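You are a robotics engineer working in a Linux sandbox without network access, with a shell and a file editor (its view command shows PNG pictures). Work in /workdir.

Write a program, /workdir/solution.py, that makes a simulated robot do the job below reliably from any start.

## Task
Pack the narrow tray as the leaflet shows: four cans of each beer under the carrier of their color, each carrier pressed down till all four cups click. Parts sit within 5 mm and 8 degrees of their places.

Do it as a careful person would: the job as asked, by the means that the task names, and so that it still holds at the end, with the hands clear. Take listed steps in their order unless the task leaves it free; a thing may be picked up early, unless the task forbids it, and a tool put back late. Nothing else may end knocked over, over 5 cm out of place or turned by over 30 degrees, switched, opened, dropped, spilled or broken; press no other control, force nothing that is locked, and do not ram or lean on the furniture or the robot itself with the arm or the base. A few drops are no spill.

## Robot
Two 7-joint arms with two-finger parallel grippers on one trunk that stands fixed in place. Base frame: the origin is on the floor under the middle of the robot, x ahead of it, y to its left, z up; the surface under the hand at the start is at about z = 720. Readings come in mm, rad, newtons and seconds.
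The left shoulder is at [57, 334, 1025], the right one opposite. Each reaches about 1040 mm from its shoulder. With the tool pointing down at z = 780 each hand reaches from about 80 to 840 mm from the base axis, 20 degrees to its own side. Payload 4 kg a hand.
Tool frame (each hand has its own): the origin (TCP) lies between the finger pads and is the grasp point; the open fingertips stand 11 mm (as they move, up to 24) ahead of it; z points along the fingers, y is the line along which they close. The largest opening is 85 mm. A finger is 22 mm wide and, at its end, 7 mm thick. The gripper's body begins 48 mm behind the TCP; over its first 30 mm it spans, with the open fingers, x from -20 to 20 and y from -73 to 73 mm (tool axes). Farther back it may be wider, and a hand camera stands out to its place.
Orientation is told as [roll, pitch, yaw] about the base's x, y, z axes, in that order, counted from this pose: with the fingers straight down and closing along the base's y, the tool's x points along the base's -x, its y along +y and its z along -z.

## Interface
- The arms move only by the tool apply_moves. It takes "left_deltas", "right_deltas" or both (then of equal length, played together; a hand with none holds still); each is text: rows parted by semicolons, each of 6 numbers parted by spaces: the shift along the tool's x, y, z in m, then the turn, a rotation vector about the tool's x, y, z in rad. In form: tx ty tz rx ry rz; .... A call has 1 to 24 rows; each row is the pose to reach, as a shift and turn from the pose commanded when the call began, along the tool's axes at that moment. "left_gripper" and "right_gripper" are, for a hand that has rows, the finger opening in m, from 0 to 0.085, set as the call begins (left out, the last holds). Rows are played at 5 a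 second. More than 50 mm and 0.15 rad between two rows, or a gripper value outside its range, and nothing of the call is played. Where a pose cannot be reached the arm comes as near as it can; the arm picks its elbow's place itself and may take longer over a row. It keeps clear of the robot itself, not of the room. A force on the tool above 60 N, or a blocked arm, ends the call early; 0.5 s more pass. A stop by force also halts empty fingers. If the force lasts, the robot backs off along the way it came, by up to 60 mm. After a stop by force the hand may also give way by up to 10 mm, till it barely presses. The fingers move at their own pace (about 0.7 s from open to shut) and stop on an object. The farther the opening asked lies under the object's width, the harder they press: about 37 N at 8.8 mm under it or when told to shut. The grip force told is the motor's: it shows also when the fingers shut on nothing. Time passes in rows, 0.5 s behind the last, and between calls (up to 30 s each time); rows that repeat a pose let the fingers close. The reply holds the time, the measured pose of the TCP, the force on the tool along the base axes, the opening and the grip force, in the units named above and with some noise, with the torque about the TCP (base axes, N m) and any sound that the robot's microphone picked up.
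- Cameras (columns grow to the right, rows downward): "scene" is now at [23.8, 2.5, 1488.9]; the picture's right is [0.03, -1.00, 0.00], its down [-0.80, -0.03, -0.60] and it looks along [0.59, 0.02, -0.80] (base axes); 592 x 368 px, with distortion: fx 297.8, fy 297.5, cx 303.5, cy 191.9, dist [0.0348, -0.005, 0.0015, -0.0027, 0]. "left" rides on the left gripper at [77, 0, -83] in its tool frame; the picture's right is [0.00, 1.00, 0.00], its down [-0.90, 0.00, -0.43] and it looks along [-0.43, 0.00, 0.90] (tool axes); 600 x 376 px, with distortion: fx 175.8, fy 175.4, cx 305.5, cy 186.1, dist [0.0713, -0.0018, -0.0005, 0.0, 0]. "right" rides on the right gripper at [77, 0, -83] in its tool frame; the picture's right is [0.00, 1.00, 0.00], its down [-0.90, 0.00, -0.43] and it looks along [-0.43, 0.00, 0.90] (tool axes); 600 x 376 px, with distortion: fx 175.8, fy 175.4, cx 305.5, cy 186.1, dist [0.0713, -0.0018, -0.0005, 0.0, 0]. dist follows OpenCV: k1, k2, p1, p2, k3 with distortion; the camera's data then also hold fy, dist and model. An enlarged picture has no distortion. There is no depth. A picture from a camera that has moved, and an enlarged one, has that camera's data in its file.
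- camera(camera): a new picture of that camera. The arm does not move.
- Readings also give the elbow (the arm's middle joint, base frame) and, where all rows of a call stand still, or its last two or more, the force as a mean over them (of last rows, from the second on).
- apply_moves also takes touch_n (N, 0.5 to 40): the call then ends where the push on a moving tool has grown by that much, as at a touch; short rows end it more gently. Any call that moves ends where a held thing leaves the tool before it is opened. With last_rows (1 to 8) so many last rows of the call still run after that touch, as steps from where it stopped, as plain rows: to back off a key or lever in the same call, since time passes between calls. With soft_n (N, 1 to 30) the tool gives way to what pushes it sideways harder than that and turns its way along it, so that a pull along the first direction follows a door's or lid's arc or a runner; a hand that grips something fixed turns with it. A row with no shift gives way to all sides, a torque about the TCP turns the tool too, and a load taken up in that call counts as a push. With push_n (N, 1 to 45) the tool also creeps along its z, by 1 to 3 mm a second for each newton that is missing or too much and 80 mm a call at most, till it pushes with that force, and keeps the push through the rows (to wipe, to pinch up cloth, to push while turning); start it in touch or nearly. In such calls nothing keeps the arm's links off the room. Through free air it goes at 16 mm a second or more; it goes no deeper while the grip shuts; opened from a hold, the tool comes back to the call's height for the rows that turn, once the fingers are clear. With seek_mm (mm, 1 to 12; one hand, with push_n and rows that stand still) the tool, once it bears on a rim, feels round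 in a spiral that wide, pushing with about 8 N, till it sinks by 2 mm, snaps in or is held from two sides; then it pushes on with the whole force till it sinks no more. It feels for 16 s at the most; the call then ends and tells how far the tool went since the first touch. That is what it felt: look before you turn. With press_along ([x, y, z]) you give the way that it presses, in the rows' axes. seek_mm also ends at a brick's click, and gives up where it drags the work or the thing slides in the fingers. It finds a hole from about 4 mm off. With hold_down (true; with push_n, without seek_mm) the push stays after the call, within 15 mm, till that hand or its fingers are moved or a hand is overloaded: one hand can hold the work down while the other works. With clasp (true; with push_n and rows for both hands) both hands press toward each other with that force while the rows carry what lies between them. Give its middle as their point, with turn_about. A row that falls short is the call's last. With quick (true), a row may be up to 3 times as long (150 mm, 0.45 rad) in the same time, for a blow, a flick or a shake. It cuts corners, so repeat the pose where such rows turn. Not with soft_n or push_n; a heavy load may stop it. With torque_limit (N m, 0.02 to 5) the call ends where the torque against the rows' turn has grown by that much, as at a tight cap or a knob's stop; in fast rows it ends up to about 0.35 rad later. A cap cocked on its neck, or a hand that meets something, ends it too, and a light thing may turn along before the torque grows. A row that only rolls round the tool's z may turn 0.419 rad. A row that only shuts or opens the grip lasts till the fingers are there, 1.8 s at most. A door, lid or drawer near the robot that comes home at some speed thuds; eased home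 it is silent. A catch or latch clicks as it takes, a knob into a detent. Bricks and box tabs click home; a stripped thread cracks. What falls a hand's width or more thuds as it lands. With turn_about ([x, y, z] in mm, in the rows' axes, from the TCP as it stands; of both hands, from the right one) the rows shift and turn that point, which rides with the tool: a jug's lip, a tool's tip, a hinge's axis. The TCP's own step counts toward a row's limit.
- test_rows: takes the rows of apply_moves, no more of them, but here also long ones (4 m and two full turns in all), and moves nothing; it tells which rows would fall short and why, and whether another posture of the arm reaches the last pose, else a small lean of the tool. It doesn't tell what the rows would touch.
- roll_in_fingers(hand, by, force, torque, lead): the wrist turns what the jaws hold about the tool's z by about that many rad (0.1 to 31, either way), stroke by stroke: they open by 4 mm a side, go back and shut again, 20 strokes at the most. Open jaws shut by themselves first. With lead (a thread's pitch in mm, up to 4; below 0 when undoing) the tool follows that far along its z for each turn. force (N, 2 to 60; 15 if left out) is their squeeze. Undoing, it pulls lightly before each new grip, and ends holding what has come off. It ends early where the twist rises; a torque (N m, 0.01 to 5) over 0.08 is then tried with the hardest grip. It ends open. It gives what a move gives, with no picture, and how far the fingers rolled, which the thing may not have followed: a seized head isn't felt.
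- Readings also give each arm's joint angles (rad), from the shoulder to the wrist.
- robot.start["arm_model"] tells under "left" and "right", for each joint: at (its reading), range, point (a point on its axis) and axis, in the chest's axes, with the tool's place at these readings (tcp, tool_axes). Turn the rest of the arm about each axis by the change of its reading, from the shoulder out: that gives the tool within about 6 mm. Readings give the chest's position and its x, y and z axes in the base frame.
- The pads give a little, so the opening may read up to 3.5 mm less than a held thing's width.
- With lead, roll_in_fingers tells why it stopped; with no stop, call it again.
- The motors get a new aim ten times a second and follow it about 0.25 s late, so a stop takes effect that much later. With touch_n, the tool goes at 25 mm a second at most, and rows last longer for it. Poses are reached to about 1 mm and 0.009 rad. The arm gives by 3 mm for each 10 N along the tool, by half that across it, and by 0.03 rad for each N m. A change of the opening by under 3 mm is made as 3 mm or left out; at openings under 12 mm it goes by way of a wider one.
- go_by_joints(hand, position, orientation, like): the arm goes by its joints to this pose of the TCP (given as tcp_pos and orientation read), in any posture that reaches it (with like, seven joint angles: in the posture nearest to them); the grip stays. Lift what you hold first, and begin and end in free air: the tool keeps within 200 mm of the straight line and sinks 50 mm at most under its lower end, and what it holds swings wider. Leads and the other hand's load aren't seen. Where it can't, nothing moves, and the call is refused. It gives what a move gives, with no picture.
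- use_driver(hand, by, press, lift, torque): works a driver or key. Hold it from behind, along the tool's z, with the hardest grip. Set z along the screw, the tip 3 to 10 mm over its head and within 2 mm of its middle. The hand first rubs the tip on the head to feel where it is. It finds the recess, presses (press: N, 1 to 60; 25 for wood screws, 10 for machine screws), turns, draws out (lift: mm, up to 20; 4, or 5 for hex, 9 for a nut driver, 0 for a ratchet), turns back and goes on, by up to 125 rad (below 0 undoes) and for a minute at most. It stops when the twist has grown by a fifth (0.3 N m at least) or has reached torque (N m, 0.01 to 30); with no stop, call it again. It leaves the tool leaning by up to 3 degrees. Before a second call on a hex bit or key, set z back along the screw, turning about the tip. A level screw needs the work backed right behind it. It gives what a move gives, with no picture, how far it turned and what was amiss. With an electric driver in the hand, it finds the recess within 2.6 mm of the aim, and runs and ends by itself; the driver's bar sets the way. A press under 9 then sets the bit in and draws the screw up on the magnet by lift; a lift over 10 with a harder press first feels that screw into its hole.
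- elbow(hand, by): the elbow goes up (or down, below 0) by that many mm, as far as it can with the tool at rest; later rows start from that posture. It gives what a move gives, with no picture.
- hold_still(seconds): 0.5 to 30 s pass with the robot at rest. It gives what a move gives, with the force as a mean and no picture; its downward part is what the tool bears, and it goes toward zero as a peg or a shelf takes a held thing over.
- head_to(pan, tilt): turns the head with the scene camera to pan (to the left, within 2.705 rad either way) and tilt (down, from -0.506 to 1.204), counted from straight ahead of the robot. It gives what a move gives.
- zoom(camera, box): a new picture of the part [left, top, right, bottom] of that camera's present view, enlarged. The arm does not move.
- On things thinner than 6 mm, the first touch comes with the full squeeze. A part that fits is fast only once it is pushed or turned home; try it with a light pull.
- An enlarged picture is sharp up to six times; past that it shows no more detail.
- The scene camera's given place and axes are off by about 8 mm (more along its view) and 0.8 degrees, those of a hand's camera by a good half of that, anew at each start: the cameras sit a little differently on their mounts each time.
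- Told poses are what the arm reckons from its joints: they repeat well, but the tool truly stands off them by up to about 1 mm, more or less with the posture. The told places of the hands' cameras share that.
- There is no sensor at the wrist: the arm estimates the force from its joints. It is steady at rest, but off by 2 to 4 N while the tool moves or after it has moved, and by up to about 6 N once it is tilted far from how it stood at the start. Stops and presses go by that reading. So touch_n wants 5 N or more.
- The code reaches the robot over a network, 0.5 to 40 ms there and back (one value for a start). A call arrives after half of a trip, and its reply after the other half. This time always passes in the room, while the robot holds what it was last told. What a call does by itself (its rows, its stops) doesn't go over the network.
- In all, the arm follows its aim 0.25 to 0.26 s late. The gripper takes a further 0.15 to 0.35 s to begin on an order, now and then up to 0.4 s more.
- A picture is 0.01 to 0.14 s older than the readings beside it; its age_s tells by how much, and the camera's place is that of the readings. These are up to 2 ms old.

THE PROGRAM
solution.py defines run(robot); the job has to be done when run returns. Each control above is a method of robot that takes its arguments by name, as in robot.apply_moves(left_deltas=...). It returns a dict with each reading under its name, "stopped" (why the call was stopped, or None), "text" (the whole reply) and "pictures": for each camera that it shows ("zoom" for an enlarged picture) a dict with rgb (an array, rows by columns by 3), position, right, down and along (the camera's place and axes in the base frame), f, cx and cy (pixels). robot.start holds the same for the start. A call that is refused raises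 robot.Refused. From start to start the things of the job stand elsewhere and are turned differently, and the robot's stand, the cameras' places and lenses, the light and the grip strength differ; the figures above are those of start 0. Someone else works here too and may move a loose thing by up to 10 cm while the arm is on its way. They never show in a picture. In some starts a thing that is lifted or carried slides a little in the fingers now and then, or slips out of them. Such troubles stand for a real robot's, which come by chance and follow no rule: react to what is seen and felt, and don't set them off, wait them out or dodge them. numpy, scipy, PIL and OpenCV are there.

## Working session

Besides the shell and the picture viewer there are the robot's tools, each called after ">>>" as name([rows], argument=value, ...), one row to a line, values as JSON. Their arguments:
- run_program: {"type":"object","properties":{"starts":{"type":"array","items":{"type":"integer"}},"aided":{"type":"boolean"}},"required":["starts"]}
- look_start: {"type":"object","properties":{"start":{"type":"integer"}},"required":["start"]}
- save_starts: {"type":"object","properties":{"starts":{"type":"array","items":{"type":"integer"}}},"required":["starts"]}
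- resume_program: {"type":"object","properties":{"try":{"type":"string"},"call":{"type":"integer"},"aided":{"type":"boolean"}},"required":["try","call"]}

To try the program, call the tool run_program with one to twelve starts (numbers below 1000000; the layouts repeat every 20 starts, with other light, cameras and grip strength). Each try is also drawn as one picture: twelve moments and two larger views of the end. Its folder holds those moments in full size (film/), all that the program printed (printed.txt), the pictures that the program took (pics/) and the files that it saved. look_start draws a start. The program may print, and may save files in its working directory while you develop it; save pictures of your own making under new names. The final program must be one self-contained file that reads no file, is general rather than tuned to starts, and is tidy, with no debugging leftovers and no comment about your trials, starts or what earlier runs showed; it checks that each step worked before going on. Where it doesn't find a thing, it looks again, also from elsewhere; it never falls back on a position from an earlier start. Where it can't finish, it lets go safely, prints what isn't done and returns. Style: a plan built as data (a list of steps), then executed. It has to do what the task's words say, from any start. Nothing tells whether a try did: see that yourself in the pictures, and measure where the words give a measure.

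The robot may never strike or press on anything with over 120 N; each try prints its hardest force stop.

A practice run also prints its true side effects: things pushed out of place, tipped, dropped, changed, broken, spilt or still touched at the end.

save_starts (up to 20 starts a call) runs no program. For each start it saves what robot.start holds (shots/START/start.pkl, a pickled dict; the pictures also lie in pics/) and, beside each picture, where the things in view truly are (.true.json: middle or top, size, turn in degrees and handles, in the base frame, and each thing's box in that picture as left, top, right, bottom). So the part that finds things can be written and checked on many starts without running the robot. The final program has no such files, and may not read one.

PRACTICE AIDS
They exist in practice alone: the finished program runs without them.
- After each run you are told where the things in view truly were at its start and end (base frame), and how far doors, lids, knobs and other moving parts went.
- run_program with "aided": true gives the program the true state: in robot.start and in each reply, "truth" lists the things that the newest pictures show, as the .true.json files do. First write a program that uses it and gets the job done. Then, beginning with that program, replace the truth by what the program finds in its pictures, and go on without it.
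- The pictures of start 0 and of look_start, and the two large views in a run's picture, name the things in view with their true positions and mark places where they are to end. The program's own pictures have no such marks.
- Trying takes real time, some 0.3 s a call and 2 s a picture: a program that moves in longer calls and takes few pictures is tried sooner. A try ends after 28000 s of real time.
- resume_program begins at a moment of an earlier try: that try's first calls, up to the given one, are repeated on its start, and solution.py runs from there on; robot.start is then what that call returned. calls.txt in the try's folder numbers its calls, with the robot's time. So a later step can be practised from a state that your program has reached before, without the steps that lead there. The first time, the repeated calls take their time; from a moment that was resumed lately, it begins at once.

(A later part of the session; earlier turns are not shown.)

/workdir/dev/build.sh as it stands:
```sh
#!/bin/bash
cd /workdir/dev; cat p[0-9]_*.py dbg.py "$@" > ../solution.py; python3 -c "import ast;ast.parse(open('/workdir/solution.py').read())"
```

```bash
cd /workdir/dev && cat p0_head.py p5_hand.py p6_cell.py
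```

```text
"""Pack a mixed case: twelve cans into the tray as the leaflet shows, then a carrier on each four.

Lengths are in mm and angles in rad, in the robot's base frame unless told otherwise.
"""
import functools
import itertools
import math
from dataclasses import dataclass, replace
from typing import Callable

import cv2
import numpy as np
from scipy import ndimage, sparse
from scipy.optimize import least_squares, linear_sum_assignment
from scipy.sparse.csgraph import dijkstra
from scipy.spatial.transform import Rotation

BEERS = ("blue", "white", "orange")        # from the coldest colour to the warmest
USUAL_WARMTHS = (-0.6, 0.1, 0.8)
CAN_RADIUS, CAN_HEIGHT = 33.0, 156.5
RIM_RADIUS, PANEL_RADIUS, PANEL_DEPTH = 25.65, 23.15, 4.1
TRAY_INSIDE = np.array([68.5, 202.4])      # half sizes, across and along
TRAY_WALLS = np.array([3.0, 5.5])
TRAY_HEIGHT, TRAY_FLOOR, PITCH = 59.2, 3.0, 67.0
CUP_RADIUS, CUP_SHOULDER, SKIRT_RADIUS, SKIRT_DEPTH = 30.3, 1.0, 31.5, 10.0
DISC_RADIUS, RING_BORE, RING_RADIUS, RING_HEIGHT = 24.0, 13.4, 17.8, 12.1
CUP_OVER_LID, CLICK_TRAVEL = 4.6, 1.4      # a cup's top over its can's lid, and how far it sinks
RACK_SIZE, RACK_CUP_HEIGHT = np.array([66.0, 242.0]), 31.0
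CORNERS = np.array([[1, 1], [-1, 1], [-1, -1], [1, -1]]) * PITCH / 2
UP = np.array([0.0, 0.0, 1.0])


def unit(angle):
    return np.stack([np.cos(angle), np.sin(angle)], -1)


def lifted(xy, z):
    xy = np.asarray(xy, float)
    return np.concatenate([xy[..., :2], np.broadcast_to(z, xy.shape[:-1])[..., None]], -1)


def norm(v):
    return np.linalg.norm(v, axis=-1)


def turned(xy, angle):
    c, s = math.cos(angle), math.sin(angle)
    return np.asarray(xy, float) @ np.array([[c, s], [-s, c]])


def bearing(v):
    return math.atan2(v[1], v[0])


def wrapped(angle, period=2 * math.pi):
    return (angle + period / 2) % period - period / 2


@dataclass
class Frame:
    """The place and turn of a thing that lies level."""
    centre: np.ndarray
    yaw: float

    def to_base(self, xy):
        return self.centre[:2] + turned(xy, self.yaw)

    def to_own(self, xy):
        return turned(np.asarray(xy)[..., :2] - self.centre[:2], -self.yaw)

    def outside(self, xy, half_sizes):
        """How far points lie outside a box of these half sizes; below zero if they are inside."""
        return (np.abs(self.to_own(xy)) - half_sizes).max(-1)


def fitted_frame(owns, points, z):
    """The frame in which the points lie most nearly at the places `owns`."""
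    owns, points = np.asarray(owns), np.asarray(points)[:, :2]
    products = (owns - owns.mean(0)).T @ (points - points.mean(0))
    yaw = math.atan2(products[0, 1] - products[1, 0], np.trace(products))
    return Frame(lifted(points.mean(0) - turned(owns.mean(0), yaw), z), yaw)

# ---------------------------------------------------------------- hands

TOOL_DOWN = np.diag([-1.0, 1.0, -1.0])


class Setback(Exception):
    """A step didn't go as planned; it is tried again from a fresh look."""


@functools.lru_cache(maxsize=4096)
def tool_axes(yaw, tilt, roll):
    return Rotation.from_euler("xyz", [roll, -tilt, yaw]).as_matrix() @ TOOL_DOWN


@dataclass
class Pose:
    """A pose of the TCP; `tilt` leans the hand toward its camera, about the closing line."""
    place: np.ndarray
    yaw: float
    tilt: float = 0.0
    roll: float = 0.0

    @property
    def angles(self):
        return np.array([self.yaw, self.tilt, self.roll])

    @property
    def axes(self):
        return tool_axes(self.yaw, self.tilt, self.roll)

    def shifted(self, x=0.0, y=0.0, z=0.0):
        return replace(self, place=self.place + [x, y, z])

    def at(self, z):
        return replace(self, place=lifted(self.place, z))


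def fingertip(opening):
    """How far the fingertips stand ahead of the TCP."""
    return math.sqrt(57.15 ** 2 - (opening / 2 - 5.9) ** 2) - 33.0


def gripper_boxes(opening):
    """Pads, their backs, knuckles and links as (low corner, high corner) in the tool's axes."""
    tip, half = fingertip(opening), opening / 2
    finger = np.array([[[-11, half, tip - 38], [11, half + 7.5, tip]],
                       [[-8, half + 7, tip - 38], [8, half + 14.5, tip - 6]],
                       [[-19.5, half + 1, tip - 50], [19.5, half + 16, tip - 37]],
                       [[-14, half + 14, tip - 100], [14, half + 34, tip - 43]],
                       [[-19.5, 0, -85], [19.5, half + 8, min(-48, tip - 50)]]])
    return np.concatenate([finger, np.sort(finger * [1, -1, 1], 1)])


def gripper_outline(opening):
    """Points on the lower edges of the fingers, the camera, the gripper's base and the wrist."""
    boxes = np.r_[gripper_boxes(opening), [[[67, -16, -115], [98, 16, -83]], [[-38, -38, -150], [38, 38, -85]],
                                           [[-44, -44, -215], [90, 44, -155]]]]
    shares = np.stack(np.meshgrid([0, 0.5, 1], [0, 0.5, 1], [0.5, 1]), -1).reshape(-1, 3)
    return (boxes[:, :1] + shares * (boxes[:, 1:] - boxes[:, :1])).reshape(-1, 3)


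def zoom_box(view, points, least=100):
    """The part of the view that holds the points, as a box for an enlarged picture."""
    pixels = view.project(np.reshape(points, (-1, 3)))
    pixels = np.clip(pixels[pixels[:, 0] > -9e3] if (pixels[:, 0] > -9e3).any() else pixels, 0, view.size)
    shape = view.size / view.size[0]
    half = min(max(least, *(np.ptp(pixels, axis=0) / shape)), view.size[0]) * shape / 2
    middle = np.clip((pixels.min(0) + pixels.max(0)) / 2, half, view.size - half)
    return [int(value) for value in (*(middle - half), *(middle + half))]


def around(points, reach):
    return np.reshape(points, (-1, 1, 3)) + lifted(unit(np.arange(8) * math.pi / 4) * reach, 0.0)


class Hand:
    def __init__(self, robot, name):
        self.robot, self.name, self.side = robot, name, 1 if name == "left" else -1
        self.reply, self.load, self.trail, self.clicks = robot.start, None, [], 0
        self.aim = self.measured_pose()
        joints = robot.start["arm_model"][name]
        shoulder, elbow, wrist = np.array(joints["point"])[[1, 3, 5]]
        self.shoulder = shoulder + robot.start["chest position"]
        self.span, self.length = norm(elbow - shoulder) + norm(wrist - elbow), norm(joints["tcp"] - wrist)
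        self.mount, self.bias = np.zeros(6), np.zeros(2)
        self.lens = View(robot.start["pictures"][name])
        place, axes = self.measured()
        self.lens_on_tool = (self.lens.place - place) @ axes, axes.T @ self.lens.axes

    def reading(self, what):
        return np.array(self.reply[f"{self.name}_{what}"], float)

    def own_yaw(self, yaw):
        """A yaw as this arm's wrist gets to it."""
        return wrapped(yaw - self.side * 1.4) + self.side * 1.4

    def measured_pose(self):
        roll, pitch, yaw = self.reading("orientation")
        return Pose(self.reading("tcp_pos"), self.own_yaw(yaw), -pitch, roll)

    def measured(self):
        here = self.measured_pose()
        return here.place, here.axes

    def to_base(self, point):
        place, axes = self.measured()
        return place + axes @ point

    def to_tool(self, point):
        place, axes = self.measured()
        return (point - place) @ axes

    def heading(self, place):
        return bearing(place - self.shoulder)

    def twist(self, pose):
        """How far a pose turns the wrist from the arm's heading; its stop lies a little below zero."""
        return self.side * (pose.yaw - self.heading(pose.place))

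    def slack(self, pose):
        """How far, in mm, a pose lies within the arm's easy range."""
        stretch, twist = norm(pose.place - self.length * pose.axes[:, 2] - self.shoulder), self.twist(pose)
        return min(self.span - 12 - stretch, stretch - 262, 200 * (twist + 0.45), 200 * (3.6 - twist))

    def rows(self, poses, step, turn):
        rows = []
        for a, b in zip([self.aim, *poses], poses):
            count = max(1, math.ceil(max(norm(b.place - a.place) / step, norm(b.angles - a.angles) / turn)))
            rows += [Pose(a.place + (b.place - a.place) * k, *a.angles + (b.angles - a.angles) * k)
                     for k in np.arange(1, count + 1) / count]
        return rows

    def deltas(self, rows):
        axes = self.aim.axes
        steps = [np.r_[(row.place - self.aim.place) @ axes / 1000, Rotation.from_matrix(axes.T @ row.axes).as_rotvec()]
                 for row in rows]
        return {f"{self.name}_deltas": "; ".join(" ".join(f"{value:.6f}" for value in step) for step in steps)}

    def reaches(self, *poses):
        return "fall short" not in self.robot.test_rows(**self.deltas(self.rows(poses, 500, 1.2)))["text"]

    def play(self, rows, opening=None, **options):
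        """Plays the rows; gives the reason if they were stopped."""
        if opening is not None:
            options[f"{self.name}_gripper"] = opening / 1000
        self.reply = self.robot.apply_moves(**self.deltas(rows), **options)
        self.clicks += str(self.reply.get("heard")).count("snap")
        debug_reply(self.reply)
        stopped, start, end, here = self.reply["stopped"], self.aim, rows[-1], self.measured_pose()
        self.aim = here if stopped else end
        if stopped and "lies on the row's line" in stopped:
            way = (end.place - start.place) / max(norm(end.place - start.place), 1e-6)
            self.aim = replace(end, place=start.place + way * ((here.place - start.place) @ way))
        return stopped

    def miss(self):
        """How far the tool is from its aim, a turn counted by what it does 100 mm away."""
        here = self.measured_pose()
        return max(norm(self.aim.place - here.place), 100 * norm(self.aim.angles - here.angles))

    def glide(self, rows, opening=None):
        for first in range(0, len(rows), 24):
            stopped = self.play(rows[first:first + 24], opening)
            if stopped:
                raise Setback(f"the {self.name} hand was stopped: {stopped}")

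    def move(self, *poses, opening=None, step=40.0):
        """Moves through free air, and reckons on from where the tool then stands."""
        for way in (poses, poses[-1:], poses[-1:]):
            self.glide(self.rows(way, step, 0.13) + [poses[-1]], opening)
            if self.miss() < 3.5:
                self.aim = replace(self.aim, place=self.reading("tcp_pos"))
                return
            debug("short", self.reading("tcp_pos") - poses[-1].place, self.miss(), self.measured_pose().angles - self.aim.angles, self.reading("joint angles"))
            self.glide([self.aim] * 3)
            self.aim = self.measured_pose()
        raise Setback(f"the {self.name} hand fell short of its aim")

    def swing_to(self, pose, joints):
        """Goes to a pose by the joints, in the posture nearest to the given one."""
        self.reply = self.robot.go_by_joints(hand=self.name, position=pose.place.tolist(),
                                             orientation=[0.0, -pose.tilt, pose.yaw], like=joints)
        self.aim = pose
        if self.reply["stopped"] or norm(self.reading("tcp_pos") - pose.place) > 5:
            self.aim = self.measured_pose()
            raise Setback(f"the {self.name} arm didn't get to its rest")

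    def feel(self, pose, force, step=10.0):
        """Moves slowly toward a pose; tells whether something was touched on the way."""
        rows = self.rows([pose], step, 0.1)
        for first in range(0, len(rows), 24):
            stopped = self.play(rows[first:first + 24], touch_n=force)
            if stopped and "as much as was asked" not in stopped:
                raise Setback(f"the {self.name} hand was stopped: {stopped}")
            if stopped:
                return True
        return False

    def grip(self, opening):
        self.play([self.aim] * 5, opening)

    def take(self, load, opening, width):
        """Closes the fingers on a thing of known width; the trail that it is carried along begins here."""
        self.load, self.trail = load, [self.aim]
        self.grip(opening)
        if not self.holds(width):
            raise Setback(f"the {self.name} fingers didn't close on what they were to take")

    def holds(self, width):
        return abs(self.reading("grip_width") - width) < 3.5

    def carry(self, poses, step):
        """Lifts the load straight up to the height of the poses and takes it along them."""
        self.trail += [self.aim.at(poses[0].place[2])] * 2 + poses
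        self.move(*self.trail[1:], step=step)

    def put_back(self):
        """Takes the load back along its trail and lets it down where it was taken."""
        home, *way = self.trail
        if way and norm((self.aim.place - home.place)[:2]) > 3:
            last = np.argmin([norm((pose.place - self.aim.place)[:2]) for pose in way])
            self.move(self.aim.at(way[last].place[2]), *way[last::-1], step=26.0)
        self.feel(home.shifted(z=-3), 6.0)

    def centre(self, point, xy, within=0.35):
        """Brings a point that rides with the tool over a place on the table."""
        for _ in range(3):
            miss = xy[:2] - self.to_base(point)[:2]
            if norm(miss) < within:
                break
            self.move(self.aim.shifted(*miss), step=10.0)

    def lens_at(self, place, axes):
        """The hand's camera as it stands when the tool has this place and these axes."""
        self.lens.told_place, self.lens.told_axes = place + axes @ self.lens_on_tool[0], axes @ self.lens_on_tool[1]
        self.lens.remount(self.mount)
        return self.lens

    def look(self, points):
        """A picture from the hand's camera, enlarged to the points."""
        place, axes = self.measured()
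        box = zoom_box(self.lens_at(place, axes), points)
        view = View(self.robot.zoom(camera=self.name, box=box)["pictures"]["zoom"], self.mount)
        view.gripper = place, axes, gripper_boxes(float(self.reading("grip_width")))
        return view


# ---------------------------------------------------------------- the workplace

NOMINAL_TABLE = 720.0
TABLE_LOW, TABLE_HIGH = np.array([170.0, -700.0]), np.array([920.0, 700.0])
TRAY_LOW, TRAY_HIGH = np.array([340.0, -260.0]), np.array([760.0, 260.0])
TABLE_SIZE, TABLE_MARGIN = np.array([345.0, 600.0]), 65.0
TABLE_FROM_RACK = np.array([230.0, 0.0, 0.0])
EASY_JOINTS = [-1.3, 0.48, -1.4, 1.5, 0.47, 1.58, 2.65]


def adjust_cameras(sightings, mounts, z):
    """Finds the cameras' mounts and the lids' height for which all sightings of a lid agree."""
    places, owners = [], []
    for _, _, lid in sightings:
        gaps = [norm(lid.centre[:2] - place) for place in places]
        if min(gaps, default=1e9) > 40:
            places.append(lid.centre[:2])
        owners.append(int(np.argmin([norm(lid.centre[:2] - place) for place in places])))
    names = list(mounts)
    cameras = np.array([names.index(name) for name, _, _ in sightings])
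    told_places = np.array([view.told_place for _, view, _ in sightings])
    told_axes = np.array([view.told_axes for _, view, _ in sightings])
    rays = np.array([(lid.centre - view.place) @ view.axes for _, view, lid in sightings])
< truncated lines 353-467 >
...ing("joint angles") - EASY_JOINTS).max() > 0.8:
            debug("swing", hand.name, hand.aim.place, hand.reading("joint angles"))
            hand.swing_to(rest, EASY_JOINTS)

    def above(self, pose):
        """The pose from which a hand comes down to this one, clear of all standing cans."""
        return pose.at(max(pose.place[2], self.lid_level + 70))

    def make_ready(self):
        for hand in self.hands:
            hand.move(hand.aim.at(self.rest_pose(hand).place[2]), opening=WIDE_OPEN)
            self.park(hand)
        self.robot.head_to(pan=0.0, tilt=0.96)
        self.head = View(self.robot.camera(camera="scene")["pictures"]["scene"])

    def overlook(self, points):
        """An enlarged picture of these points from the head camera."""
        self.head.remount(self.head_mount)
        reply = self.robot.zoom(camera="scene", box=zoom_box(self.head, points))
        return View(reply["pictures"]["zoom"], self.head_mount)

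    def lookout(self, hand, middle, height):
        """The pose in which a hand's camera, so high above the table, has the freest view of a place."""
        (offset, lens_axes), nearby, options = hand.lens_on_tool, around(middle, 50)[0], []
        for tilt, turn in itertools.product((-0.45, -0.2, 0.0, 0.25, 0.5), (0.2, 1.3, 2.3)):
            pose = Pose(middle, hand.heading(middle) + hand.side * turn, tilt)
            sight = pose.axes @ lens_axes[:, 2]
            pose.place = middle + sight * (self.table + height - middle[2]) / sight[2] - pose.axes @ offset
            free = hand.lens_at(pose.place, pose.axes).sees(nearby, self.lids()).mean()
            roomy = self.gaps(pose.place + gripper_outline(WIDE_OPEN) @ pose.axes.T, self.lids()).min() > 25
            if roomy and hand.slack(pose) > 5 and hand.side * pose.place[1] > -120:
                options.append((0.3 * tilt + 0.03 * turn - free, pose))
        return next((pose for _, pose in sorted(options, key=lambda option: option[0]) if hand.reaches(pose)), None)

    def hand_views(self, points, height=430.0):
        """Pictures of these points from each hand that gets to look at them, the nearer hand first."""
        middle = np.reshape(points, (-1, 3)).mean(0)
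        for hand in sorted(self.hands, key=lambda hand: -hand.side * middle[1]):
            pose = self.lookout(hand, middle, height)
            if pose:
                hand.move(self.above(pose), pose, step=48.0)
                view = hand.look(points)
                self.park(hand)
                yield view

    def views(self, points):
        """Pictures of these points: from the head and, as long as more are asked for, from the hands."""
        yield self.overlook(points)
        yield from self.hand_views(points)

    def sweep(self, z):
        """Enlarged pictures that cover the whole table, each with its box."""
        size = (TABLE_HIGH - TABLE_LOW) / (2, 3)
        for cell in np.ndindex(2, 3):
            low, high = TABLE_LOW + size * cell - 35, TABLE_LOW + size * cell + size + 35
            yield self.overlook(level_grid(low, high + 1, 20.0, z)), low, high

    def note_lids(self, found, view, low, high):
        """Adds the view's lids to those found; a lid in the tray stands higher by the tray's floor."""
        for lid in find_lids(view, low, high, self.lid_level):
            if self.in_tray(lid.centre):
                lid.centre = view.at_height(lid.centre, self.lid_level + TRAY_FLOOR)
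            if all(norm(lid.centre - other.centre) > 40 for other in found):
                found.append(lid)

    def calibration_poses(self, hand, middle):
        offset, lens_axes = hand.lens_on_tool
        for turn, tilt, distance in ((-0.45, 0, 240), (0.2, 0.45, 260), (0.8, 0, 300), (1.4, -0.4, 240),
                                     (1.6, 0.4, 260), (2.0, 0, 220), (2.55, 0, 280)):
            pose = Pose(middle, hand.heading(middle) + hand.side * turn, tilt)
            pose.place = middle - pose.axes @ (offset + distance * lens_axes[:, 2])
            if hand.slack(pose) > 0:
                yield pose

    def calibrate(self):
        """Looks at the standing cans from many sides to learn how each camera truly sits."""
        self.make_ready()
        self.cans = []
        for view, low, high in self.sweep(self.lid_level):
            self.note_lids(self.cans, view, low, high)
        views = []
        for hand in self.hands:
            own = np.array([lid for lid in self.lids() if hand.side * (lid[1] - np.mean(self.lids(), 0)[1]) > 0])
            if len(own) < 3:
                raise Setback(f"too few cans are seen on the {hand.name}")
            middle = own.mean(0)
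            nearest = own[np.argsort(norm(own - middle))[:5]]
            views.append(("scene", self.overlook(around(own, 50))))
            for pose in self.calibration_poses(hand, middle):
                if hand.reaches(pose):
                    hand.move(pose)
                    debug('cal pose', pose.place, pose.yaw, pose.tilt, hand.reading('joint angles'))
                    views.append((hand.name, hand.look(around(nearest, 40))))
            self.park(hand)
        mounts, z = {name: np.zeros(6) for name in ("left", "right", "scene")}, self.lid_level
        low, high = np.min(self.lids(), 0)[:2] - 70, np.max(self.lids(), 0)[:2] + 70
        for _ in range(2):
            sightings = [(name, view, lid) for name, view in views for lid in find_lids(view, low, high, z, 0.85)]
            mounts, z, agreeing = adjust_cameras(sightings, mounts, z)
            for name, view in views:
                view.remount(mounts[name])
        if min(agreeing.values()) < 7:
            raise Setback("the cameras' views of the cans don't agree")
        self.table, self.head_mount = z - CAN_HEIGHT, mounts["scene"]
        for hand in self.hands:
            hand.mount = mounts[hand.name]
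        self.calibrated = True
        debug("CAL", (self.table, self.head_mount.tolist(), [h.mount.tolist() for h in self.hands]))

    def tray_outline(self):
        corners = self.tray.to_base(np.sign(CORNERS) * (TRAY_INSIDE + 20))
        return np.r_[lifted(corners, self.tray.centre[2] - 15), lifted(corners, self.lid_level + 10)]

    def search_tray(self, view, low, high, packed=()):
        """Finds the tray within a box of the table: by the packed cans, or by its rim while they are few."""
        lids = [lid.centre for lid in find_lids(view, low - 280, high + 280, self.lid_level + TRAY_FLOOR)]
        if len(packed) > 2 and len(lids) > 2:
            self.tray = follow_cans(self.tray, packed, lids)
        else:
            self.tray = find_tray(view, low, high, self.table + TRAY_HEIGHT, lids)

    def tray_views(self, packed):
        """Pictures of the tray, each with the packed cans that help to fit it: first of where it lay,
        then of where a search finds it, at last from the hands."""
        area = level_grid(TRAY_LOW - (80, 200), TRAY_HIGH + (80, 200), 20.0, self.table + TRAY_HEIGHT)
        if self.tray:
            yield self.overlook(self.tray_outline()), packed
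        for helping in (packed, []):
            self.search_tray(self.overlook(area), TRAY_LOW, TRAY_HIGH, helping)
            view = self.overlook(self.tray_outline())
            self.search_tray(view, self.tray.centre[:2] - 40, self.tray.centre[:2] + 40, helping)
            yield view, helping
        for view in self.hand_views(area):
            self.search_tray(view, TRAY_LOW, TRAY_HIGH)
            yield view, []

    def survey_tray(self):
        """Finds the tray anew; gives the cans seen in it."""
        known = self.tray
        for view, helping in self.tray_views(self.in_tray_axes(self.packed())):
            outline, found = self.tray_outline(), []
            self.note_lids(found, view, outline.min(0)[:2] - 60, outline.max(0)[:2] + 60)
            lids = [can.centre for can in found]
            shown = [own for own in helping if can_gaps(self.tray.to_base(own), lids) < 9 - 2 * CAN_RADIUS]
            tray, share = fit_tray(view, self.tray, lids, shown if len(shown) > len(helping) / 3 else helping, 8.0)
            debug("survey tray", tray.centre, math.degrees(tray.yaw), share)
            shift = norm(tray.centre - known.centre) + abs(tray.yaw - known.yaw) * TRAY_INSIDE[1] if known else np.inf
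            if share > (0.45 if shift < 1.0 else 0.62):
                self.tray = known if shift < 1.0 and helping else tray
                debug("  packed", " ".join("%.1f%s" % (c.warmth, (lambda o: o - (np.floor(o / PITCH) + 0.5) * PITCH)(self.tray.to_own(c.centre)).round(1)) for c in sorted(found, key=lambda c: -c.centre[1]) if self.in_tray(c.centre)))
                return [can for can in found if self.in_tray(can.centre)]
        self.tray = known
        raise Setback("the tray isn't seen")

    def side_views(self):
        """A picture from a hand of each side of the table."""
        for side in (1, -1):
            yield from itertools.islice(self.hand_views(around(self.tray.centre + (0, 330 * side, 0), 500)), 1)

    def can_views(self):
        """Pictures with their boxes: of where loose cans stood, of the whole table, then from the hands."""
        for side in (1, -1):
            loose = [lid for lid in self.lids() if not self.in_tray(lid) and side * self.tray.to_own(lid)[1] > 0]
            if loose:
                points = around(loose, 60).reshape(-1, 3)
                yield self.overlook(points), points.min(0)[:2], points.max(0)[:2]
        yield from self.sweep(self.lid_level)
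        for view in self.side_views():
            yield view, view.place[:2] - 350, view.place[:2] + 350

    def survey_cans(self):
        found, views = self.survey_tray(), self.can_views()
        while len(found) < 12 and (sighting := next(views, None)):
            self.note_lids(found, *sighting)
        self.cans = name_colours(found, 4)
        debug("survey cans", len(found), " ".join("%s%s" % (c.colour[:1], c.centre[:2].round()) for c in found if not self.in_tray(c.centre)))

    def survey_full_tray(self):
        """Follows the full tray, whose rim is mostly hidden, by the bare lids and the pressed cups."""
        outline, z = around(self.tray_outline(), 40).reshape(-1, 3), self.lid_level + TRAY_FLOOR
        tops = [lid.centre for lid in find_lids(self.overlook(outline), outline.min(0) - 60, outline.max(0) + 60, z)]
        covered = []
        for carrier in self.carriers:
            if self.clicks(self.beers.index(carrier.colour)):
                cups = carrier.to_base(lifted(CORNERS, 0.0))
                tops += list(self.head.at_height(cups, z + CUP_OVER_LID - CLICK_TRAVEL))
            elif carrier.centre[2] > z:
                covered.append(carrier.colour)
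        if len(tops) < 3:
            raise Setback("the packed cans aren't seen")
        owns, tops = np.array(self.in_tray_axes(self.cans)), lifted(tops, z)
        telling = [own for own, can in zip(owns, self.cans) if can.colour not in covered]
        for tray in (self.tray, follow_cans(self.tray, telling, tops)):
            gaps = norm(tray.to_base(owns)[:, None] - tops[:, :2])
            shown, nearest = gaps.min(1) < 6, tops[gaps.argmin(1)]
            if shown.sum() > max(2, 0.9 * len(tops)):
                self.tray = fitted_frame(owns[shown], nearest[shown], tray.centre[2])
                for can, own, top, seen in zip(self.cans, owns, nearest, shown):
                    can.centre = top if seen else lifted(self.tray.to_base(own), z)
                debug("survey full", self.tray.centre, math.degrees(self.tray.yaw), shown.sum(), " ".join("%s%s" % (c.colour[0], (lambda o: o - (np.floor(o / PITCH) + 0.5) * PITCH)(self.tray.to_own(c.centre)).round(1)) for c in sorted(self.cans, key=lambda c: -c.centre[1])))
                return
        raise Setback("the packed cans don't stand as they did")

    def note_carriers(self, found, sightings):
        """Adds the carriers in pictures with their boxes to those found, level ones first; of two fits at
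        one place the better one stays."""
        for leans, sighting in itertools.product(((0.0,), (0.15, 0.3), (0.45, 0.6)), sightings):
            if sum(carrier.share > 0.72 for carrier in found) < 3:
                fits = sorted(found + find_carriers(*sighting, self.lids(), leans), key=lambda fit: -fit.share)
                spots = np.array([self.head.at_height(fit.centre, self.lid_level) for fit in fits])
                found[:] = [fit for i, fit in enumerate(fits) if np.all(norm(spots[:i] - spots[i]) > 55)][:3]

    def survey_carriers(self):
        """Finds the carriers in front of the tray and on top of the cans, if need be from the hands."""
        found, middle = [], self.tray.centre[:2]
        boxes = [(middle - (350, 400), middle + (-20, 400), self.table + RACK_CUP_HEIGHT)]
        if self.rack:
            boxes += [(middle - (180, 310), middle + (180, 310), self.lid_level + TRAY_FLOOR + CUP_OVER_LID)]
        self.note_carriers(found, [(self.overlook(level_grid(low, high, 20.0, z)), low, high, z)
                                   for low, high, z in boxes])
        views = self.hand_views(around(self.tray.centre - (110, 0, 0), 350))
        while len(found) < 3 and (view := next(views, None)):
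            self.note_carriers(found, [(view, middle - (350, 450), middle + (180, 450), z) for *_, z in boxes])
        self.carriers = name_colours(found, 1)
        debug("survey carriers", " ".join("%s %.2f %s yaw %.1f lean %.1f %.2f" % (c.colour[0], c.warmth, c.centre.round(1), math.degrees(c.yaw), math.degrees(c.lean), c.share) for c in self.carriers))
        if not self.rack:
            if len(self.carriers) < 2:
                raise Setback("the carriers aren't seen")
            centres = [self.head.at_height(carrier.centre, self.table + RACK_CUP_HEIGHT) for carrier in self.carriers]
            self.rack = Frame(np.mean(centres, 0), 0.0)

    def read_leaflet(self):
        """Finds the leaflet, and reads from it in which order the beers are to stand."""
        for view in self.views(self.tray.centre + list(itertools.product((50, 450), (-400, 400), (-60, 220)))):
            self.leaflet = find_leaflet(view, self.tray, self.lids())
            self.beers = read_beers(view, self.leaflet, self.lids())
            debug("LEAFLET", self.leaflet.centre, math.degrees(self.leaflet.yaw), self.leaflet.share, self.beers)
            if self.beers:
                return
        raise Setback("the leaflet can't be read")

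    def survey(self):
        """With the hands out of the way, finds the things on the table anew."""
        for hand in self.hands:
            self.park(hand)
        if len(self.packed()) == 12:
            self.survey_carriers()
            self.survey_full_tray()
        else:
            self.survey_cans()
            if not self.rack or len(self.packed()) == 12:
                self.survey_carriers()
        self.surveyed = True
```

```bash
cd /workdir/dev && ./build.sh && sed -n 20,145p p6_cell.py
```

```text
    names = list(mounts)
    cameras = np.array([names.index(name) for name, _, _ in sightings])
    told_places = np.array([view.told_place for _, view, _ in sightings])
    told_axes = np.array([view.told_axes for _, view, _ in sightings])
    rays = np.array([(lid.centre - view.place) @ view.axes for _, view, lid in sightings])
    leeway = np.r_[np.tile([8.0] * 3 + [0.015] * 3, 3), 10.0] / 0.3
    expected = np.r_[np.zeros(18), NOMINAL_TABLE + CAN_HEIGHT]

    def misses(values):
        own = values[:18].reshape(3, 6)[cameras]
        origins = told_places + np.einsum("nij,nj->ni", told_axes, own[:, :3])
        ways = np.einsum("nij,nj->ni", told_axes, Rotation.from_rotvec(own[:, 3:]).apply(rays))
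        hits = origins + ways * ((values[18] - origins[:, 2]) / ways[:, 2])[:, None]
        return np.r_[(hits[:, :2] - values[19:].reshape(-1, 2)[owners]).ravel(), (values[:19] - expected) / leeway]

    values = np.r_[np.concatenate([mounts[name] for name in names]), z, np.ravel(places)]
    for loss, scale in (("soft_l1", 1.0), ("cauchy", 0.5)):
        values = least_squares(misses, values, loss=loss, f_scale=scale, x_scale="jac").x
    errors = norm(misses(values)[:-19].reshape(-1, 2))
    agreeing = {name: int((errors[cameras == i] < 1.0).sum()) for i, name in enumerate(names)}
    debug("adjust", len(errors), agreeing, "median", np.median(errors), "max", errors.max(), "z", values[18], values[:18].reshape(3, 6) * ([1] * 3 + [57.3] * 3))
    return dict(zip(names, values[:18].reshape(3, 6))), values[18], agreeing


class Workplace:
    """The hands, the head camera and what was last seen of the cans and the tray."""

    def __init__(self, robot):
        self.robot = robot
        self.hands = [Hand(robot, "left"), Hand(robot, "right")]
        self.table, self.head_mount, self.head = NOMINAL_TABLE, np.zeros(6), None
        self.cans, self.carriers, self.beers = [], [], []
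        self.tray, self.rack, self.leaflet = None, None, None
        self.calibrated, self.surveyed, self.tried = False, False, []

    @property
    def lid_level(self):
        return self.table + CAN_HEIGHT

    def lids(self, without=None):
        return [can.centre for can in self.cans if can is not without]

    def in_tray(self, point):
        return self.tray is not None and bool(np.all(np.abs(self.tray.to_own(point)) < TRAY_INSIDE))

    def slot(self, column, row):
        """Where a packed can's lid belongs; columns count from the left, rows from the back."""
        return lifted(self.tray.to_base(np.array([0.5 - row, 2.5 - column]) * PITCH), self.lid_level + TRAY_FLOOR)

    def seated(self, column, row):
        """The can that stands rightly in a slot, or None. While a slot beside it is still to be
        filled, it has to stand the more exactly."""
        beside = np.array([self.slot(column, 1 - row), self.slot(min(column + 1, 5), row)])
        tolerance = 5.0 if np.all(can_gaps(beside, self.lids()) < -50) else 3.0
        return next((can for can in self.cans if can.colour == self.beers[column // 2]
                     and norm(can.centre - self.slot(column, row)) < tolerance), None)

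    def packed(self, without=None):
        """The cans that stand rightly in the tray."""
        cans = [self.seated(*slot) for slot in np.ndindex(6, 2)] if self.beers else []
        return [can for can in cans if can and can is not without]

    def clicks(self, group):
        """How many cups of a group's carrier were heard to click; the carriers go on from left to right."""
        return max(0, sum(hand.clicks for hand in self.hands) - 4 * group)

    def in_tray_axes(self, cans):
        return [self.tray.to_own(can.centre) for can in cans]

    def bounds(self, *points):
        """The part of the table that lies well within its edges, widened to take in the points."""
        middle, reach = (self.rack.centre + TABLE_FROM_RACK)[:2], TABLE_SIZE - TABLE_MARGIN
        corners = np.array([middle - reach, middle + reach, *(point[:2] for point in points)])
        return corners.min(0), corners.max(0)

    def gaps(self, points, lids):
        """How far points lie from the leaflet and from the standing cans under these lids."""
        offsets = points[..., None, :] - np.reshape(lids, (-1, 3))
        radii = np.interp(offsets[..., 2], [-14, -4], [CAN_RADIUS, 27.5])
        from_cans = np.maximum(norm(offsets[..., :2]) - radii, offsets[..., 2]).min(-1, initial=100)
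        return np.minimum(from_cans, leaflet_gaps(self.leaflet, points)) if self.leaflet else from_cans

    def low_gaps(self, points):
        """How far points lie from the tray's walls and from the rack with its carriers."""
        heights, inside = points[..., 2] - self.table, -self.tray.outside(points, TRAY_INSIDE)
        from_walls = np.maximum(inside, self.tray.outside(points, TRAY_INSIDE + TRAY_WALLS))
        from_rack = np.maximum(self.rack.outside(points, RACK_SIZE), heights - RACK_CUP_HEIGHT - RING_HEIGHT)
        return np.minimum(np.maximum(from_walls, heights - TRAY_HEIGHT), from_rack)

    def leaflet_gaps(self, spots):
        """The gap that a can at each of the spots would have to the leaflet."""
        return leaflet_gaps(self.leaflet, lifted(spots, self.leaflet.centre[2])) - CAN_RADIUS

    def shows_bare(self, view, points):
        """Which points a view shows over the table, with no can, leaflet or carrier before or behind them."""
        ground = view.at_height(points, self.table)
        bare = view.sees(points) & (self.rack.outside(ground - TABLE_FROM_RACK, TABLE_SIZE) < 0)
        for height in np.arange(0, LEAFLET_SLOPE[2], 16.0):
            bare[bare] = self.gaps(view.at_height(points[bare], self.table + height), self.lids()) > 8
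        for carrier in self.carriers:
            bare &= norm(view.at_height(points, carrier.centre[2]) - carrier.centre) > 80
        return bare

    def rest_pose(self, hand):
        return Pose(np.array([400.0, hand.side * 500.0, self.table + 380]), hand.side * 0.2)

    def is_parked(self, hand):
        return norm(hand.aim.place - self.rest_pose(hand).place) < 5

    def park(self, hand):
        """Brings an arm out of the head camera's way, in a posture with room to turn the wrist."""
        rest = self.rest_pose(hand)
        if not self.is_parked(hand):
            if hand.aim.place[2] < self.lid_level + 55:
                hand.move(hand.aim.at(self.lid_level + 70), step=25.0)
            if hand.reaches(rest):
                hand.move(rest, step=48.0)
            elif hand.aim.place[2] < self.lid_level + 130:
                hand.move(hand.aim.at(self.lid_level + 140))
        if not self.is_parked(hand) or np.abs(hand.reading("joint angles") - EASY_JOINTS).max() > 0.8:
            debug("swing", hand.name, hand.aim.place, hand.reading("joint angles"))
            hand.swing_to(rest, EASY_JOINTS)

    def above(self, pose):
        """The pose from which a hand comes down to this one, clear of all standing cans."""
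        return pose.at(max(pose.place[2], self.lid_level + 70))
```

```bash
cd /workdir/dev && cat p7_routes.py p8_cans.py
```

```text
# ---------------------------------------------------------------- routes

LOW_RISE, HIGH_RISE = TRAY_HEIGHT + 14, CAN_HEIGHT + 24
CELL, LEAST_GAP, EASY_GAP = 5.0, 8.0, 28.0


def can_gaps(points, lids):
    """The gap that a can at each of the points would have to the nearest standing can."""
    if not len(lids):
        return np.full(points.shape[:-1], 100.0)
    return norm(points[..., None, :2] - np.asarray(lids)[:, :2]).min(-1) - 2 * CAN_RADIUS


def distances(path):
    return np.r_[0, np.cumsum(norm(np.diff(path, axis=0)))]


def along(path, lengths):
    return np.stack([np.interp(lengths, distances(path), axis) for axis in path.T], -1)


class Routes:
    """The ways from one place to all others for a can that is carried low, between the standing
    cans and mostly over level ground, so that it lands on its foot if it slips."""

    def __init__(self, place, start, others):
        self.start, self.others = start[:2], others
        low, high = place.bounds(start)
        self.low = self.start - np.ceil((self.start - low) / CELL) * CELL
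        self.cells = level_grid(self.low, high + CELL, CELL, 0.0)[..., :2]
        gaps = np.minimum(can_gaps(self.cells, others), place.leaflet_gaps(self.cells))
        tolls = 1 + 3 * (place.low_gaps(lifted(self.cells, place.table)) < CAN_RADIUS - 2)
        tolls = tolls + 8 * np.clip(1 - gaps / EASY_GAP, 0, 1) ** 2 + 40 * np.clip(1 - gaps / LEAST_GAP, 0, 2)
        tolls[gaps < -5] = np.inf
        index, links = np.arange(tolls.size).reshape(tolls.shape), []
        for i, j in ((0, 1), (1, 0), (1, 1), (1, -1), (1, 2), (1, -2), (2, 1), (2, -1)):
            here = index[:len(index) - i, max(-j, 0):index.shape[1] - max(j, 0)].ravel()
            there = here + i * index.shape[1] + j
            links.append(np.c_[(tolls.flat[here] + tolls.flat[there]) / 2 * math.hypot(i, j) * CELL, here, there])
        links = np.concatenate(links)
        weights, here, there = links[np.isfinite(links[:, 0])].T
        graph = sparse.csr_matrix((weights, (here.astype(int), there.astype(int))), (tolls.size,) * 2)
        self.costs, self.sources = dijkstra(graph, False, self.index(start), True)

    def index(self, point):
        cell = np.rint((point[:2] - self.low) / CELL).astype(int)
        return np.ravel_multi_index(cell, self.cells.shape[:2], mode="clip")

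    def cost(self, goal):
        return self.costs[self.index(goal)]

    def path(self, goal):
        """The way to a goal as points in the plane, or None if there is no room for one."""
        trail = [self.index(goal)]
        if not np.isfinite(self.costs[trail[0]]):
            return None
        while self.sources[trail[-1]] >= 0:
            trail.append(self.sources[trail[-1]])
        path = self.cells.reshape(-1, 2)[trail[::-1]]
        lengths = np.arange(0, distances(path)[-1] + 1, 3.0)
        path = ndimage.gaussian_filter1d(along(path, lengths), 2, axis=0, mode="nearest")
        path = path[(norm(path - self.start) > 20) & (norm(path - goal[:2]) > 20)]
        if can_gaps(path, self.others).min(initial=100) < LEAST_GAP:
            return None
        return np.r_[[self.start], path, [goal[:2]]]

# ---------------------------------------------------------------- moving cans

WIDE_OPEN, JUST_OPEN, CAN_GRIP = 85.0, 73.0, 54.0
CAN_TILTS = np.radians([0, 8, 14, 20, -8, -14, -20, -25])
DETOUR_COST, HIGH_COST = 8.0, 30.0


@dataclass
class Transfer:
    """A way to take a can along `path`, raised by `rise`, to where its lid is at `target`."""
    cost: float
    hand: Hand
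    can: Lid
    target: np.ndarray
    pick: Pose
    drop: Pose
    path: np.ndarray
    rise: float

    def poses(self, lengths, lid_on_tool):
        """The hand's poses after so many mm of the path; the wrist turns evenly on the way."""
        hand, poses = self.hand, []
        ends = self.pick.yaw - hand.heading(self.can.centre), self.drop.yaw - hand.heading(self.target)
        turns = np.interp(lengths, (0, distances(self.path)[-1] + 1e-6), ends)
        for lid, turn in zip(lifted(along(self.path, lengths), self.can.centre[2] + self.rise), turns):
            pose = Pose(lid, hand.heading(lid) + turn, self.pick.tilt)
            poses.append(pose.shifted(*-pose.axes @ lid_on_tool))
        return poses

    def sketch(self):
        lid_on_tool = (self.can.centre - self.pick.place) @ self.pick.axes
        return self.poses(np.linspace(0, distances(self.path)[-1], 8), lid_on_tool)

    def repeats(self, other):
        return (self.hand is other.hand and self.pick.tilt == other.pick.tilt
                and norm(self.path[[0, -1]] - other.path[[0, -1]]).max() < 6)


@dataclass
class HeldCan:
    """`lid` and the upward `axis` are in the tool's axes; `slide` is how far it has slid in the fingers."""
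    lid: np.ndarray
    axis: np.ndarray
    first_drop: float = 0.0
    slide: float = 0.0

    @property
    def foot(self):
        return self.lid - (CAN_HEIGHT + self.slide) * self.axis


def cheapest(plans):
    return sorted(plans, key=lambda plan: plan.cost)


def least_cost(plans):
    return plans[0].cost if plans else 2 * HIGH_COST


def charged(plans, cost):
    return [replace(plan, cost=plan.cost + cost) for plan in plans]


def best_pose(place, hand, lid, others, hold, opening, wanted_room, yaws):
    """The best way to have the fingers round the can under `lid`, as (cost, pose), or None. `hold`
    is the tool's tilt and how far the TCP lies below the lid and behind the can's axis."""
    tilt, depth, behind = hold
    outline, others, best = gripper_outline(opening), [other for other in others if norm(other - lid) < 200], None
    poses = [Pose(point, yaw, tilt) for point, yaw in zip(lid - lifted(behind * unit(yaws), depth), yaws)]
    twists = np.array([hand.twist(pose) for pose in poses])
    strains = 0.3 * np.abs(twists - 0.2) + 10 * np.maximum(0, -0.15 - twists)
    for index in np.argsort(strains):
        pose, cost = poses[index], strains[index]
        if best and cost > best[0]:
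            break
        slack = min(hand.slack(pose), hand.slack(pose.shifted(z=LOW_RISE)))
        gap = place.gaps(pose.place + outline @ pose.axes.T, others).min() if slack > 0 else 0
        cost += max(0, 25 - slack) / 10 + 6 * max(0, 1 - gap / wanted_room)
        if gap > 2 and (not best or cost < best[0]):
            best = cost, pose
    return best


def roomiest_spot(place, target, others):
    """The spot near a target where a can goes down clear of other cans and of the tray's walls."""
    if not place.in_tray(target):
        return target[:2]
    spots = target[:2] + trial_grid((5, 0.25), (5, 0.25))
    gaps = np.minimum(can_gaps(spots, others), -place.tray.outside(spots, TRAY_INSIDE - CAN_RADIUS))
    return spots[(np.minimum(gaps, 3.0) - 0.1 * norm(spots - target[:2])).argmax()]


def plan_transfers(place, can, target, others):
    """Each hand's best ways, one for each tilt, to take a can to the target past the other lids."""
    if can_gaps(target, others) < -3.5:
        return []
    spot, routes = roomiest_spot(place, target, others), Routes(place, can.centre, others)
    path, rise, toll = routes.path(spot), LOW_RISE, routes.cost(spot) / 500
    if path is None:
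        path, rise, toll = np.array([can.centre[:2], spot]), HIGH_RISE, HIGH_COST
    yaws, plans = place.tray.yaw + np.radians(np.arange(-180, 181, 7.5)), []
    pick_room, drop_room = (finger_room(place, lid, others) for lid in (can.centre, target))
    for hand in place.hands:
        for tilt in CAN_TILTS:
            options = []
            for depth, aside in ((18, 0), (18, 3), (18, -3), (15, 0), (15, 3), (12, 0), (12, 3)):
                hold = tilt, depth, 7 * math.tan(tilt) + aside
                drop = best_pose(place, hand, target, others, hold, *drop_room, yaws)
                pick = drop and best_pose(place, hand, can.centre, others, hold, *pick_room, yaws)
                if pick:
                    cost = toll + pick[0] + drop[0] + 6 * abs(tilt) + (18 - depth) / 2 + abs(aside) / 3
                    options.append(Transfer(cost, hand, can, target, pick[1], drop[1], path, rise))
            plans += [plan for plan in cheapest(options)[:1] if min(map(hand.slack, plan.sketch())) > 0]
    return cheapest(plans)


def finger_room(place, lid, others):
    """How wide the fingers are opened round a can, and the gap that they should keep from others."""
    return (JUST_OPEN, 4.0) if place.in_tray(lid) or can_gaps(lid, others) < 20 else (WIDE_OPEN, 10.0)


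def spare_spots(place, others):
    """Places for a lid where a can may stand on the bare table with room all round."""
    low, high = place.bounds()
    spots = level_grid(low + 15, high - 15, 15.0, place.lid_level).reshape(-1, 3)
    return spots[(can_gaps(spots, others) > 30) & (place.leaflet_gaps(spots) > 30)
                 & (place.tray.outside(spots, TRAY_INSIDE) > CAN_RADIUS + 25)
                 & (place.rack.outside(spots, RACK_SIZE) > CAN_RADIUS + 15)]


def spread(spots, costs, count, spacing=60.0):
    """The cheapest few spots that lie well apart."""
    chosen = []
    for spot in spots[np.argsort(costs)][:np.isfinite(costs).sum()]:
        if len(chosen) < count and all(norm(spot - other) > spacing for other in chosen):
            chosen.append(spot)
    return chosen


def plan_aside(place, can, keep_free, more_lids=()):
    """Ways to stand a can on a spare spot close by that is well clear of some points."""
    others = [*place.lids(without=can), *more_lids]
    spots, routes = spare_spots(place, others), Routes(place, can.centre, others)
    spots = spots[(can_gaps(spots, keep_free) > LEAST_GAP + 12) & (norm(spots - can.centre) > 15)]
    return cheapest(plan for spot in spread(spots, np.array([routes.cost(spot) for spot in spots]), 3)
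                    for plan in plan_transfers(place, can, spot, others))


def plan_clearings(place, can, target, movable):
    """Ways to stand another can aside so that this one has a low way to the target."""
    plans = []
    for blocker in movable:
        others = [lid for lid in place.lids(without=can) if lid is not blocker.centre]
        near = blocker is not can and min(norm(blocker.centre - can.centre), norm(blocker.centre - target)) < 250
        onward = plan_transfers(place, can, target, others) if near else []
        if least_cost(onward) < HIGH_COST:
            way = along(onward[0].path, np.linspace(0, distances(onward[0].path)[-1], 60))
            plans += charged(plan_aside(place, blocker, way), onward[0].cost + DETOUR_COST)
    return plans


def plan_relays(place, can, target):
    """Ways to stand a can nearer to the target or to both arms, to take it on from there with another
    hand or tilt."""
    others, plans = place.lids(without=can), []
    spots = spare_spots(place, others)

    def nearing(*points):
        far = np.max([norm(np.r_[[can.centre], spots] - point) for point in points], 0)
        return np.where(far[1:] < far[0] - 40, far[1:], np.inf)

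    to_target, to_arms = nearing(target), nearing(*(hand.shoulder for hand in place.hands))
    for costs in (to_target, to_target + norm(spots - can.centre), to_arms):
        for spot in spread(spots, costs, 3):
            onward = plan_transfers(place, replace(can, centre=spot), target, others)
            plans += charged(plan_transfers(place, can, spot, others), least_cost(onward) + DETOUR_COST)
    return plans


def plan_column(place, cans, targets, movable):
    """Ways to put one of the cans at one of a column's targets, the best first; each is also charged
    with the best way that it leaves for the other can and target. Detours come after the easy ways."""
    options = []
    for can in cans:
        for target in targets:
            later = 0
            if len(cans) > 1 and len(targets) > 1:
                second, last = cans[can is cans[0]], targets[target is targets[0]]
                others = [lid for lid in place.lids(without=can) if lid is not second.centre] + [target]
                later = least_cost(plan_transfers(place, second, last, others))
            options.append((can, target, later, plan_transfers(place, can, target, place.lids(without=can))))
    plans = cheapest(plan for _, _, later, ways in options for plan in charged(ways, later))
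    while plans and plans[0].cost < min(later for _, _, later, _ in options) + 2 * DETOUR_COST:
        yield plans.pop(0)
    for can, target, later, _ in options:
        plans += charged(plan_clearings(place, can, target, movable) + plan_relays(place, can, target), later)
    yield from cheapest(plans)


def choose_transfer(place, plans):
    """The first plan that is in reach and hasn't failed before; failing that, all get a new chance."""
    for plan in plans:
        fresh = not any(map(plan.repeats, place.tried))
        if fresh and plan.hand.reaches(plan.pick.shifted(z=75), plan.pick, *plan.sketch(), plan.drop):
            place.tried.append(plan)
            debug("plan", plan.hand.name, plan.can.colour, plan.can.centre[:2], plan.target[:2], "cost %.1f yaws %.0f %.0f tilt %.0f rise %.0f" % (plan.cost, math.degrees(plan.pick.yaw), math.degrees(plan.drop.yaw), math.degrees(plan.pick.tilt), plan.rise), plan.can.centre - plan.pick.place, "t", plan.hand.reply["time_s"])
            return plan
        debug("not in reach", plan.hand.name, np.degrees([plan.pick.yaw, plan.drop.yaw, plan.pick.tilt]))
    place.tried.clear()
    raise Setback("no way is found to move the can")


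def seen_drop(hand):
    """How far the held can's lid is seen below where it was taken to be."""
    expected = hand.to_base(hand.load.lid)
    drop = lid_drop(hand.look(around([expected, expected - 12 * UP], 42)), expected)
    if drop is None:
        raise Setback("the can isn't seen in the fingers")
    return drop


def expect_known(place, seen):
    if any(min(norm(lid.centre - np.array(place.lids()))) > 10 for lid in seen):
        debug("unexpected", [l.centre for l in seen])
        raise Setback("the cans don't stand as they did")


def pick_can(place, plan):
    """Closes the fingers on a can, having seen that it and its neighbours still stand as surveyed."""
    hand, known = plan.hand, plan.can.centre
    hand.move(plan.pick.shifted(z=75), opening=finger_room(place, known, place.lids(without=plan.can))[0])
    seen = find_lids(hand.look(around(known, 100)), known[:2] - 130, known[:2] + 130, known[2], 0.6)
    expect_known(place, [lid for lid in seen if lid.share > 0.8])
    lid = next((lid.centre for lid in seen if norm(lid.centre - known) < 8), None)
    if lid is None:
        raise Setback("the can isn't where it was")
    pose = plan.pick.shifted(*(lid - known))
    hand.move(pose.shifted(z=40))
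    if hand.feel(pose, 8.0):
        raise Setback("the fingers met something on the way down to the can")
    hand.centre(pose.axes.T @ (lid - pose.place), lid, within=0.8)
    between_pads = np.array([1.0, 0.0, 1.0])
    hand.take(HeldCan(hand.to_tool(lid) * between_pads, hand.measured()[1][2] * between_pads), CAN_GRIP, 2 * CAN_RADIUS)
    hand.load.first_drop = seen_drop(hand)
    debug(" picked", lid - known, hand.load.first_drop, hand.reading("grip_width"), hand.reading("grasp_force"))
    if abs(hand.load.first_drop) > 3:
        raise Setback("the can doesn't sit well in the fingers")


def carry_can(place, plan):
    """Lifts the held can and takes it along its path: slowly, so that it lands on its foot if it slips."""
    hand, others = plan.hand, place.lids(without=plan.can)
    beside = around(lifted(plan.path, place.lid_level), 110).reshape(-1, 3)
    expect_known(place, find_lids(place.overlook(beside), beside.min(0)[:2], beside.max(0)[:2], place.lid_level))
    lengths, total = [0.0], distances(plan.path)[-1]
    while lengths[-1] < total:
        gap = can_gaps(along(plan.path, lengths[-1] + np.arange(0, 30, 5)), others).min()
        lengths.append(min(total, lengths[-1] + (25.0 if plan.rise == HIGH_RISE else np.clip(gap, 7, 13))))
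    poses = plan.poses(lengths, hand.load.lid)
    poses = [pose.shifted(*-hand.bias * length / max(total, 1)) for pose, length in zip(poses, lengths)]
    hand.carry(poses[1:], 26.0)
    hand.load.slide = seen_drop(hand) - hand.load.first_drop


def lower_can(hand, z, force=8.0, step=10.0):
    """Lowers the held can's foot to a height; tells whether it touched something before."""
    return hand.feel(hand.aim.shifted(z=z - hand.to_base(hand.load.foot)[2]), force, step)


def descend(hand, spot, levels, floor):
    """Lowers the held can over a spot, level by level, until it hangs just above the floor."""
    for level in [*levels, floor + 4]:
        hand.centre(hand.load.foot, spot)
        if level < hand.to_base(hand.load.foot)[2] - 2 and lower_can(hand, level):
            debug(" touched at", hand.to_base(hand.load.foot)[2] - floor, hand.reading("contact_force"))
            hand.load.slide = seen_drop(hand) - hand.load.first_drop
            if hand.to_base(hand.load.foot)[2] > floor + 3:
                raise Setback("the can met something on the way down")
            hand.move(hand.aim.shifted(z=4))
            return


def set_can_down(place, plan):
    """Stands the held can at its target, lets go and draws the fingers up."""
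    hand, tray, others = plan.hand, place.tray, place.lids(without=plan.can)
    floor = plan.target[2] - CAN_HEIGHT
    if place.in_tray(plan.target):
        seen, share = fit_tray(place.overlook(place.tray_outline()), tray, others + [hand.to_base(hand.load.lid)],
                               place.in_tray_axes(place.packed(without=plan.can)))
        debug(" over slot", seen.to_base(tray.to_own(plan.target)) - plan.target[:2], share, "slide", hand.load.slide)
        if share < 0.5 or norm(seen.to_base(tray.to_own(plan.target)) - plan.target[:2]) > 2.5:
            raise Setback("the tray doesn't lie as it did")
    descend(hand, plan.path[-1] - hand.bias, [place.lid_level + 2, tray.centre[2] + 6], floor)
    hand.centre(hand.load.foot, plan.target[:2] - hand.bias)
    touched = lower_can(hand, floor - 7, 6.0, 1.5)
    debug(" set", touched, hand.to_base(hand.load.foot) - plan.target + CAN_HEIGHT * UP, hand.bias, hand.reading("contact_force"))
    if not touched:
        raise Setback("the can didn't reach the floor")
    hand.load = None
    hand.grip(finger_room(place, plan.target, others)[0])
    hand.move(hand.aim.shifted(z=60), step=12.0)


def move_can(place, plans):
    """Carries out one of the plans, and learns from where the can then stands."""
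    plan = choose_transfer(place, plans)
    pick_can(place, plan)
    carry_can(place, plan)
    set_can_down(place, plan)
    plan.can.centre = plan.target
    place.survey()
    miss = min((lid[:2] - plan.target[:2] for lid in place.lids()), key=norm)
    if norm(miss) < 4 and place.in_tray(plan.target):
        plan.hand.bias = np.clip(plan.hand.bias + 0.5 * miss, -2, 2)


def column_is_packed(place, column):
    return all(place.seated(column, row) for row in (0, 1))


def pack_column(place, column):
    """Makes one move toward having two cans of the right beer in a column of the tray."""
    settled = [place.seated(earlier, row) for earlier in range(column + 1) for row in (0, 1)]
    movable = [can for can in place.cans if not any(can is other for other in settled)]
    targets = [place.slot(column, row) for row in (0, 1) if not place.seated(column, row)]
    cans = sorted((can for can in movable if can.colour == place.beers[column // 2]),
                  key=lambda can: (not place.in_tray(can.centre), -can.centre[1]))
    if not cans:
        raise Setback(f"no {place.beers[column // 2]} can is seen standing")
    move_can(place, plan_column(place, cans[:1 if place.in_tray(cans[0].centre) else len(targets)], targets, movable))
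```

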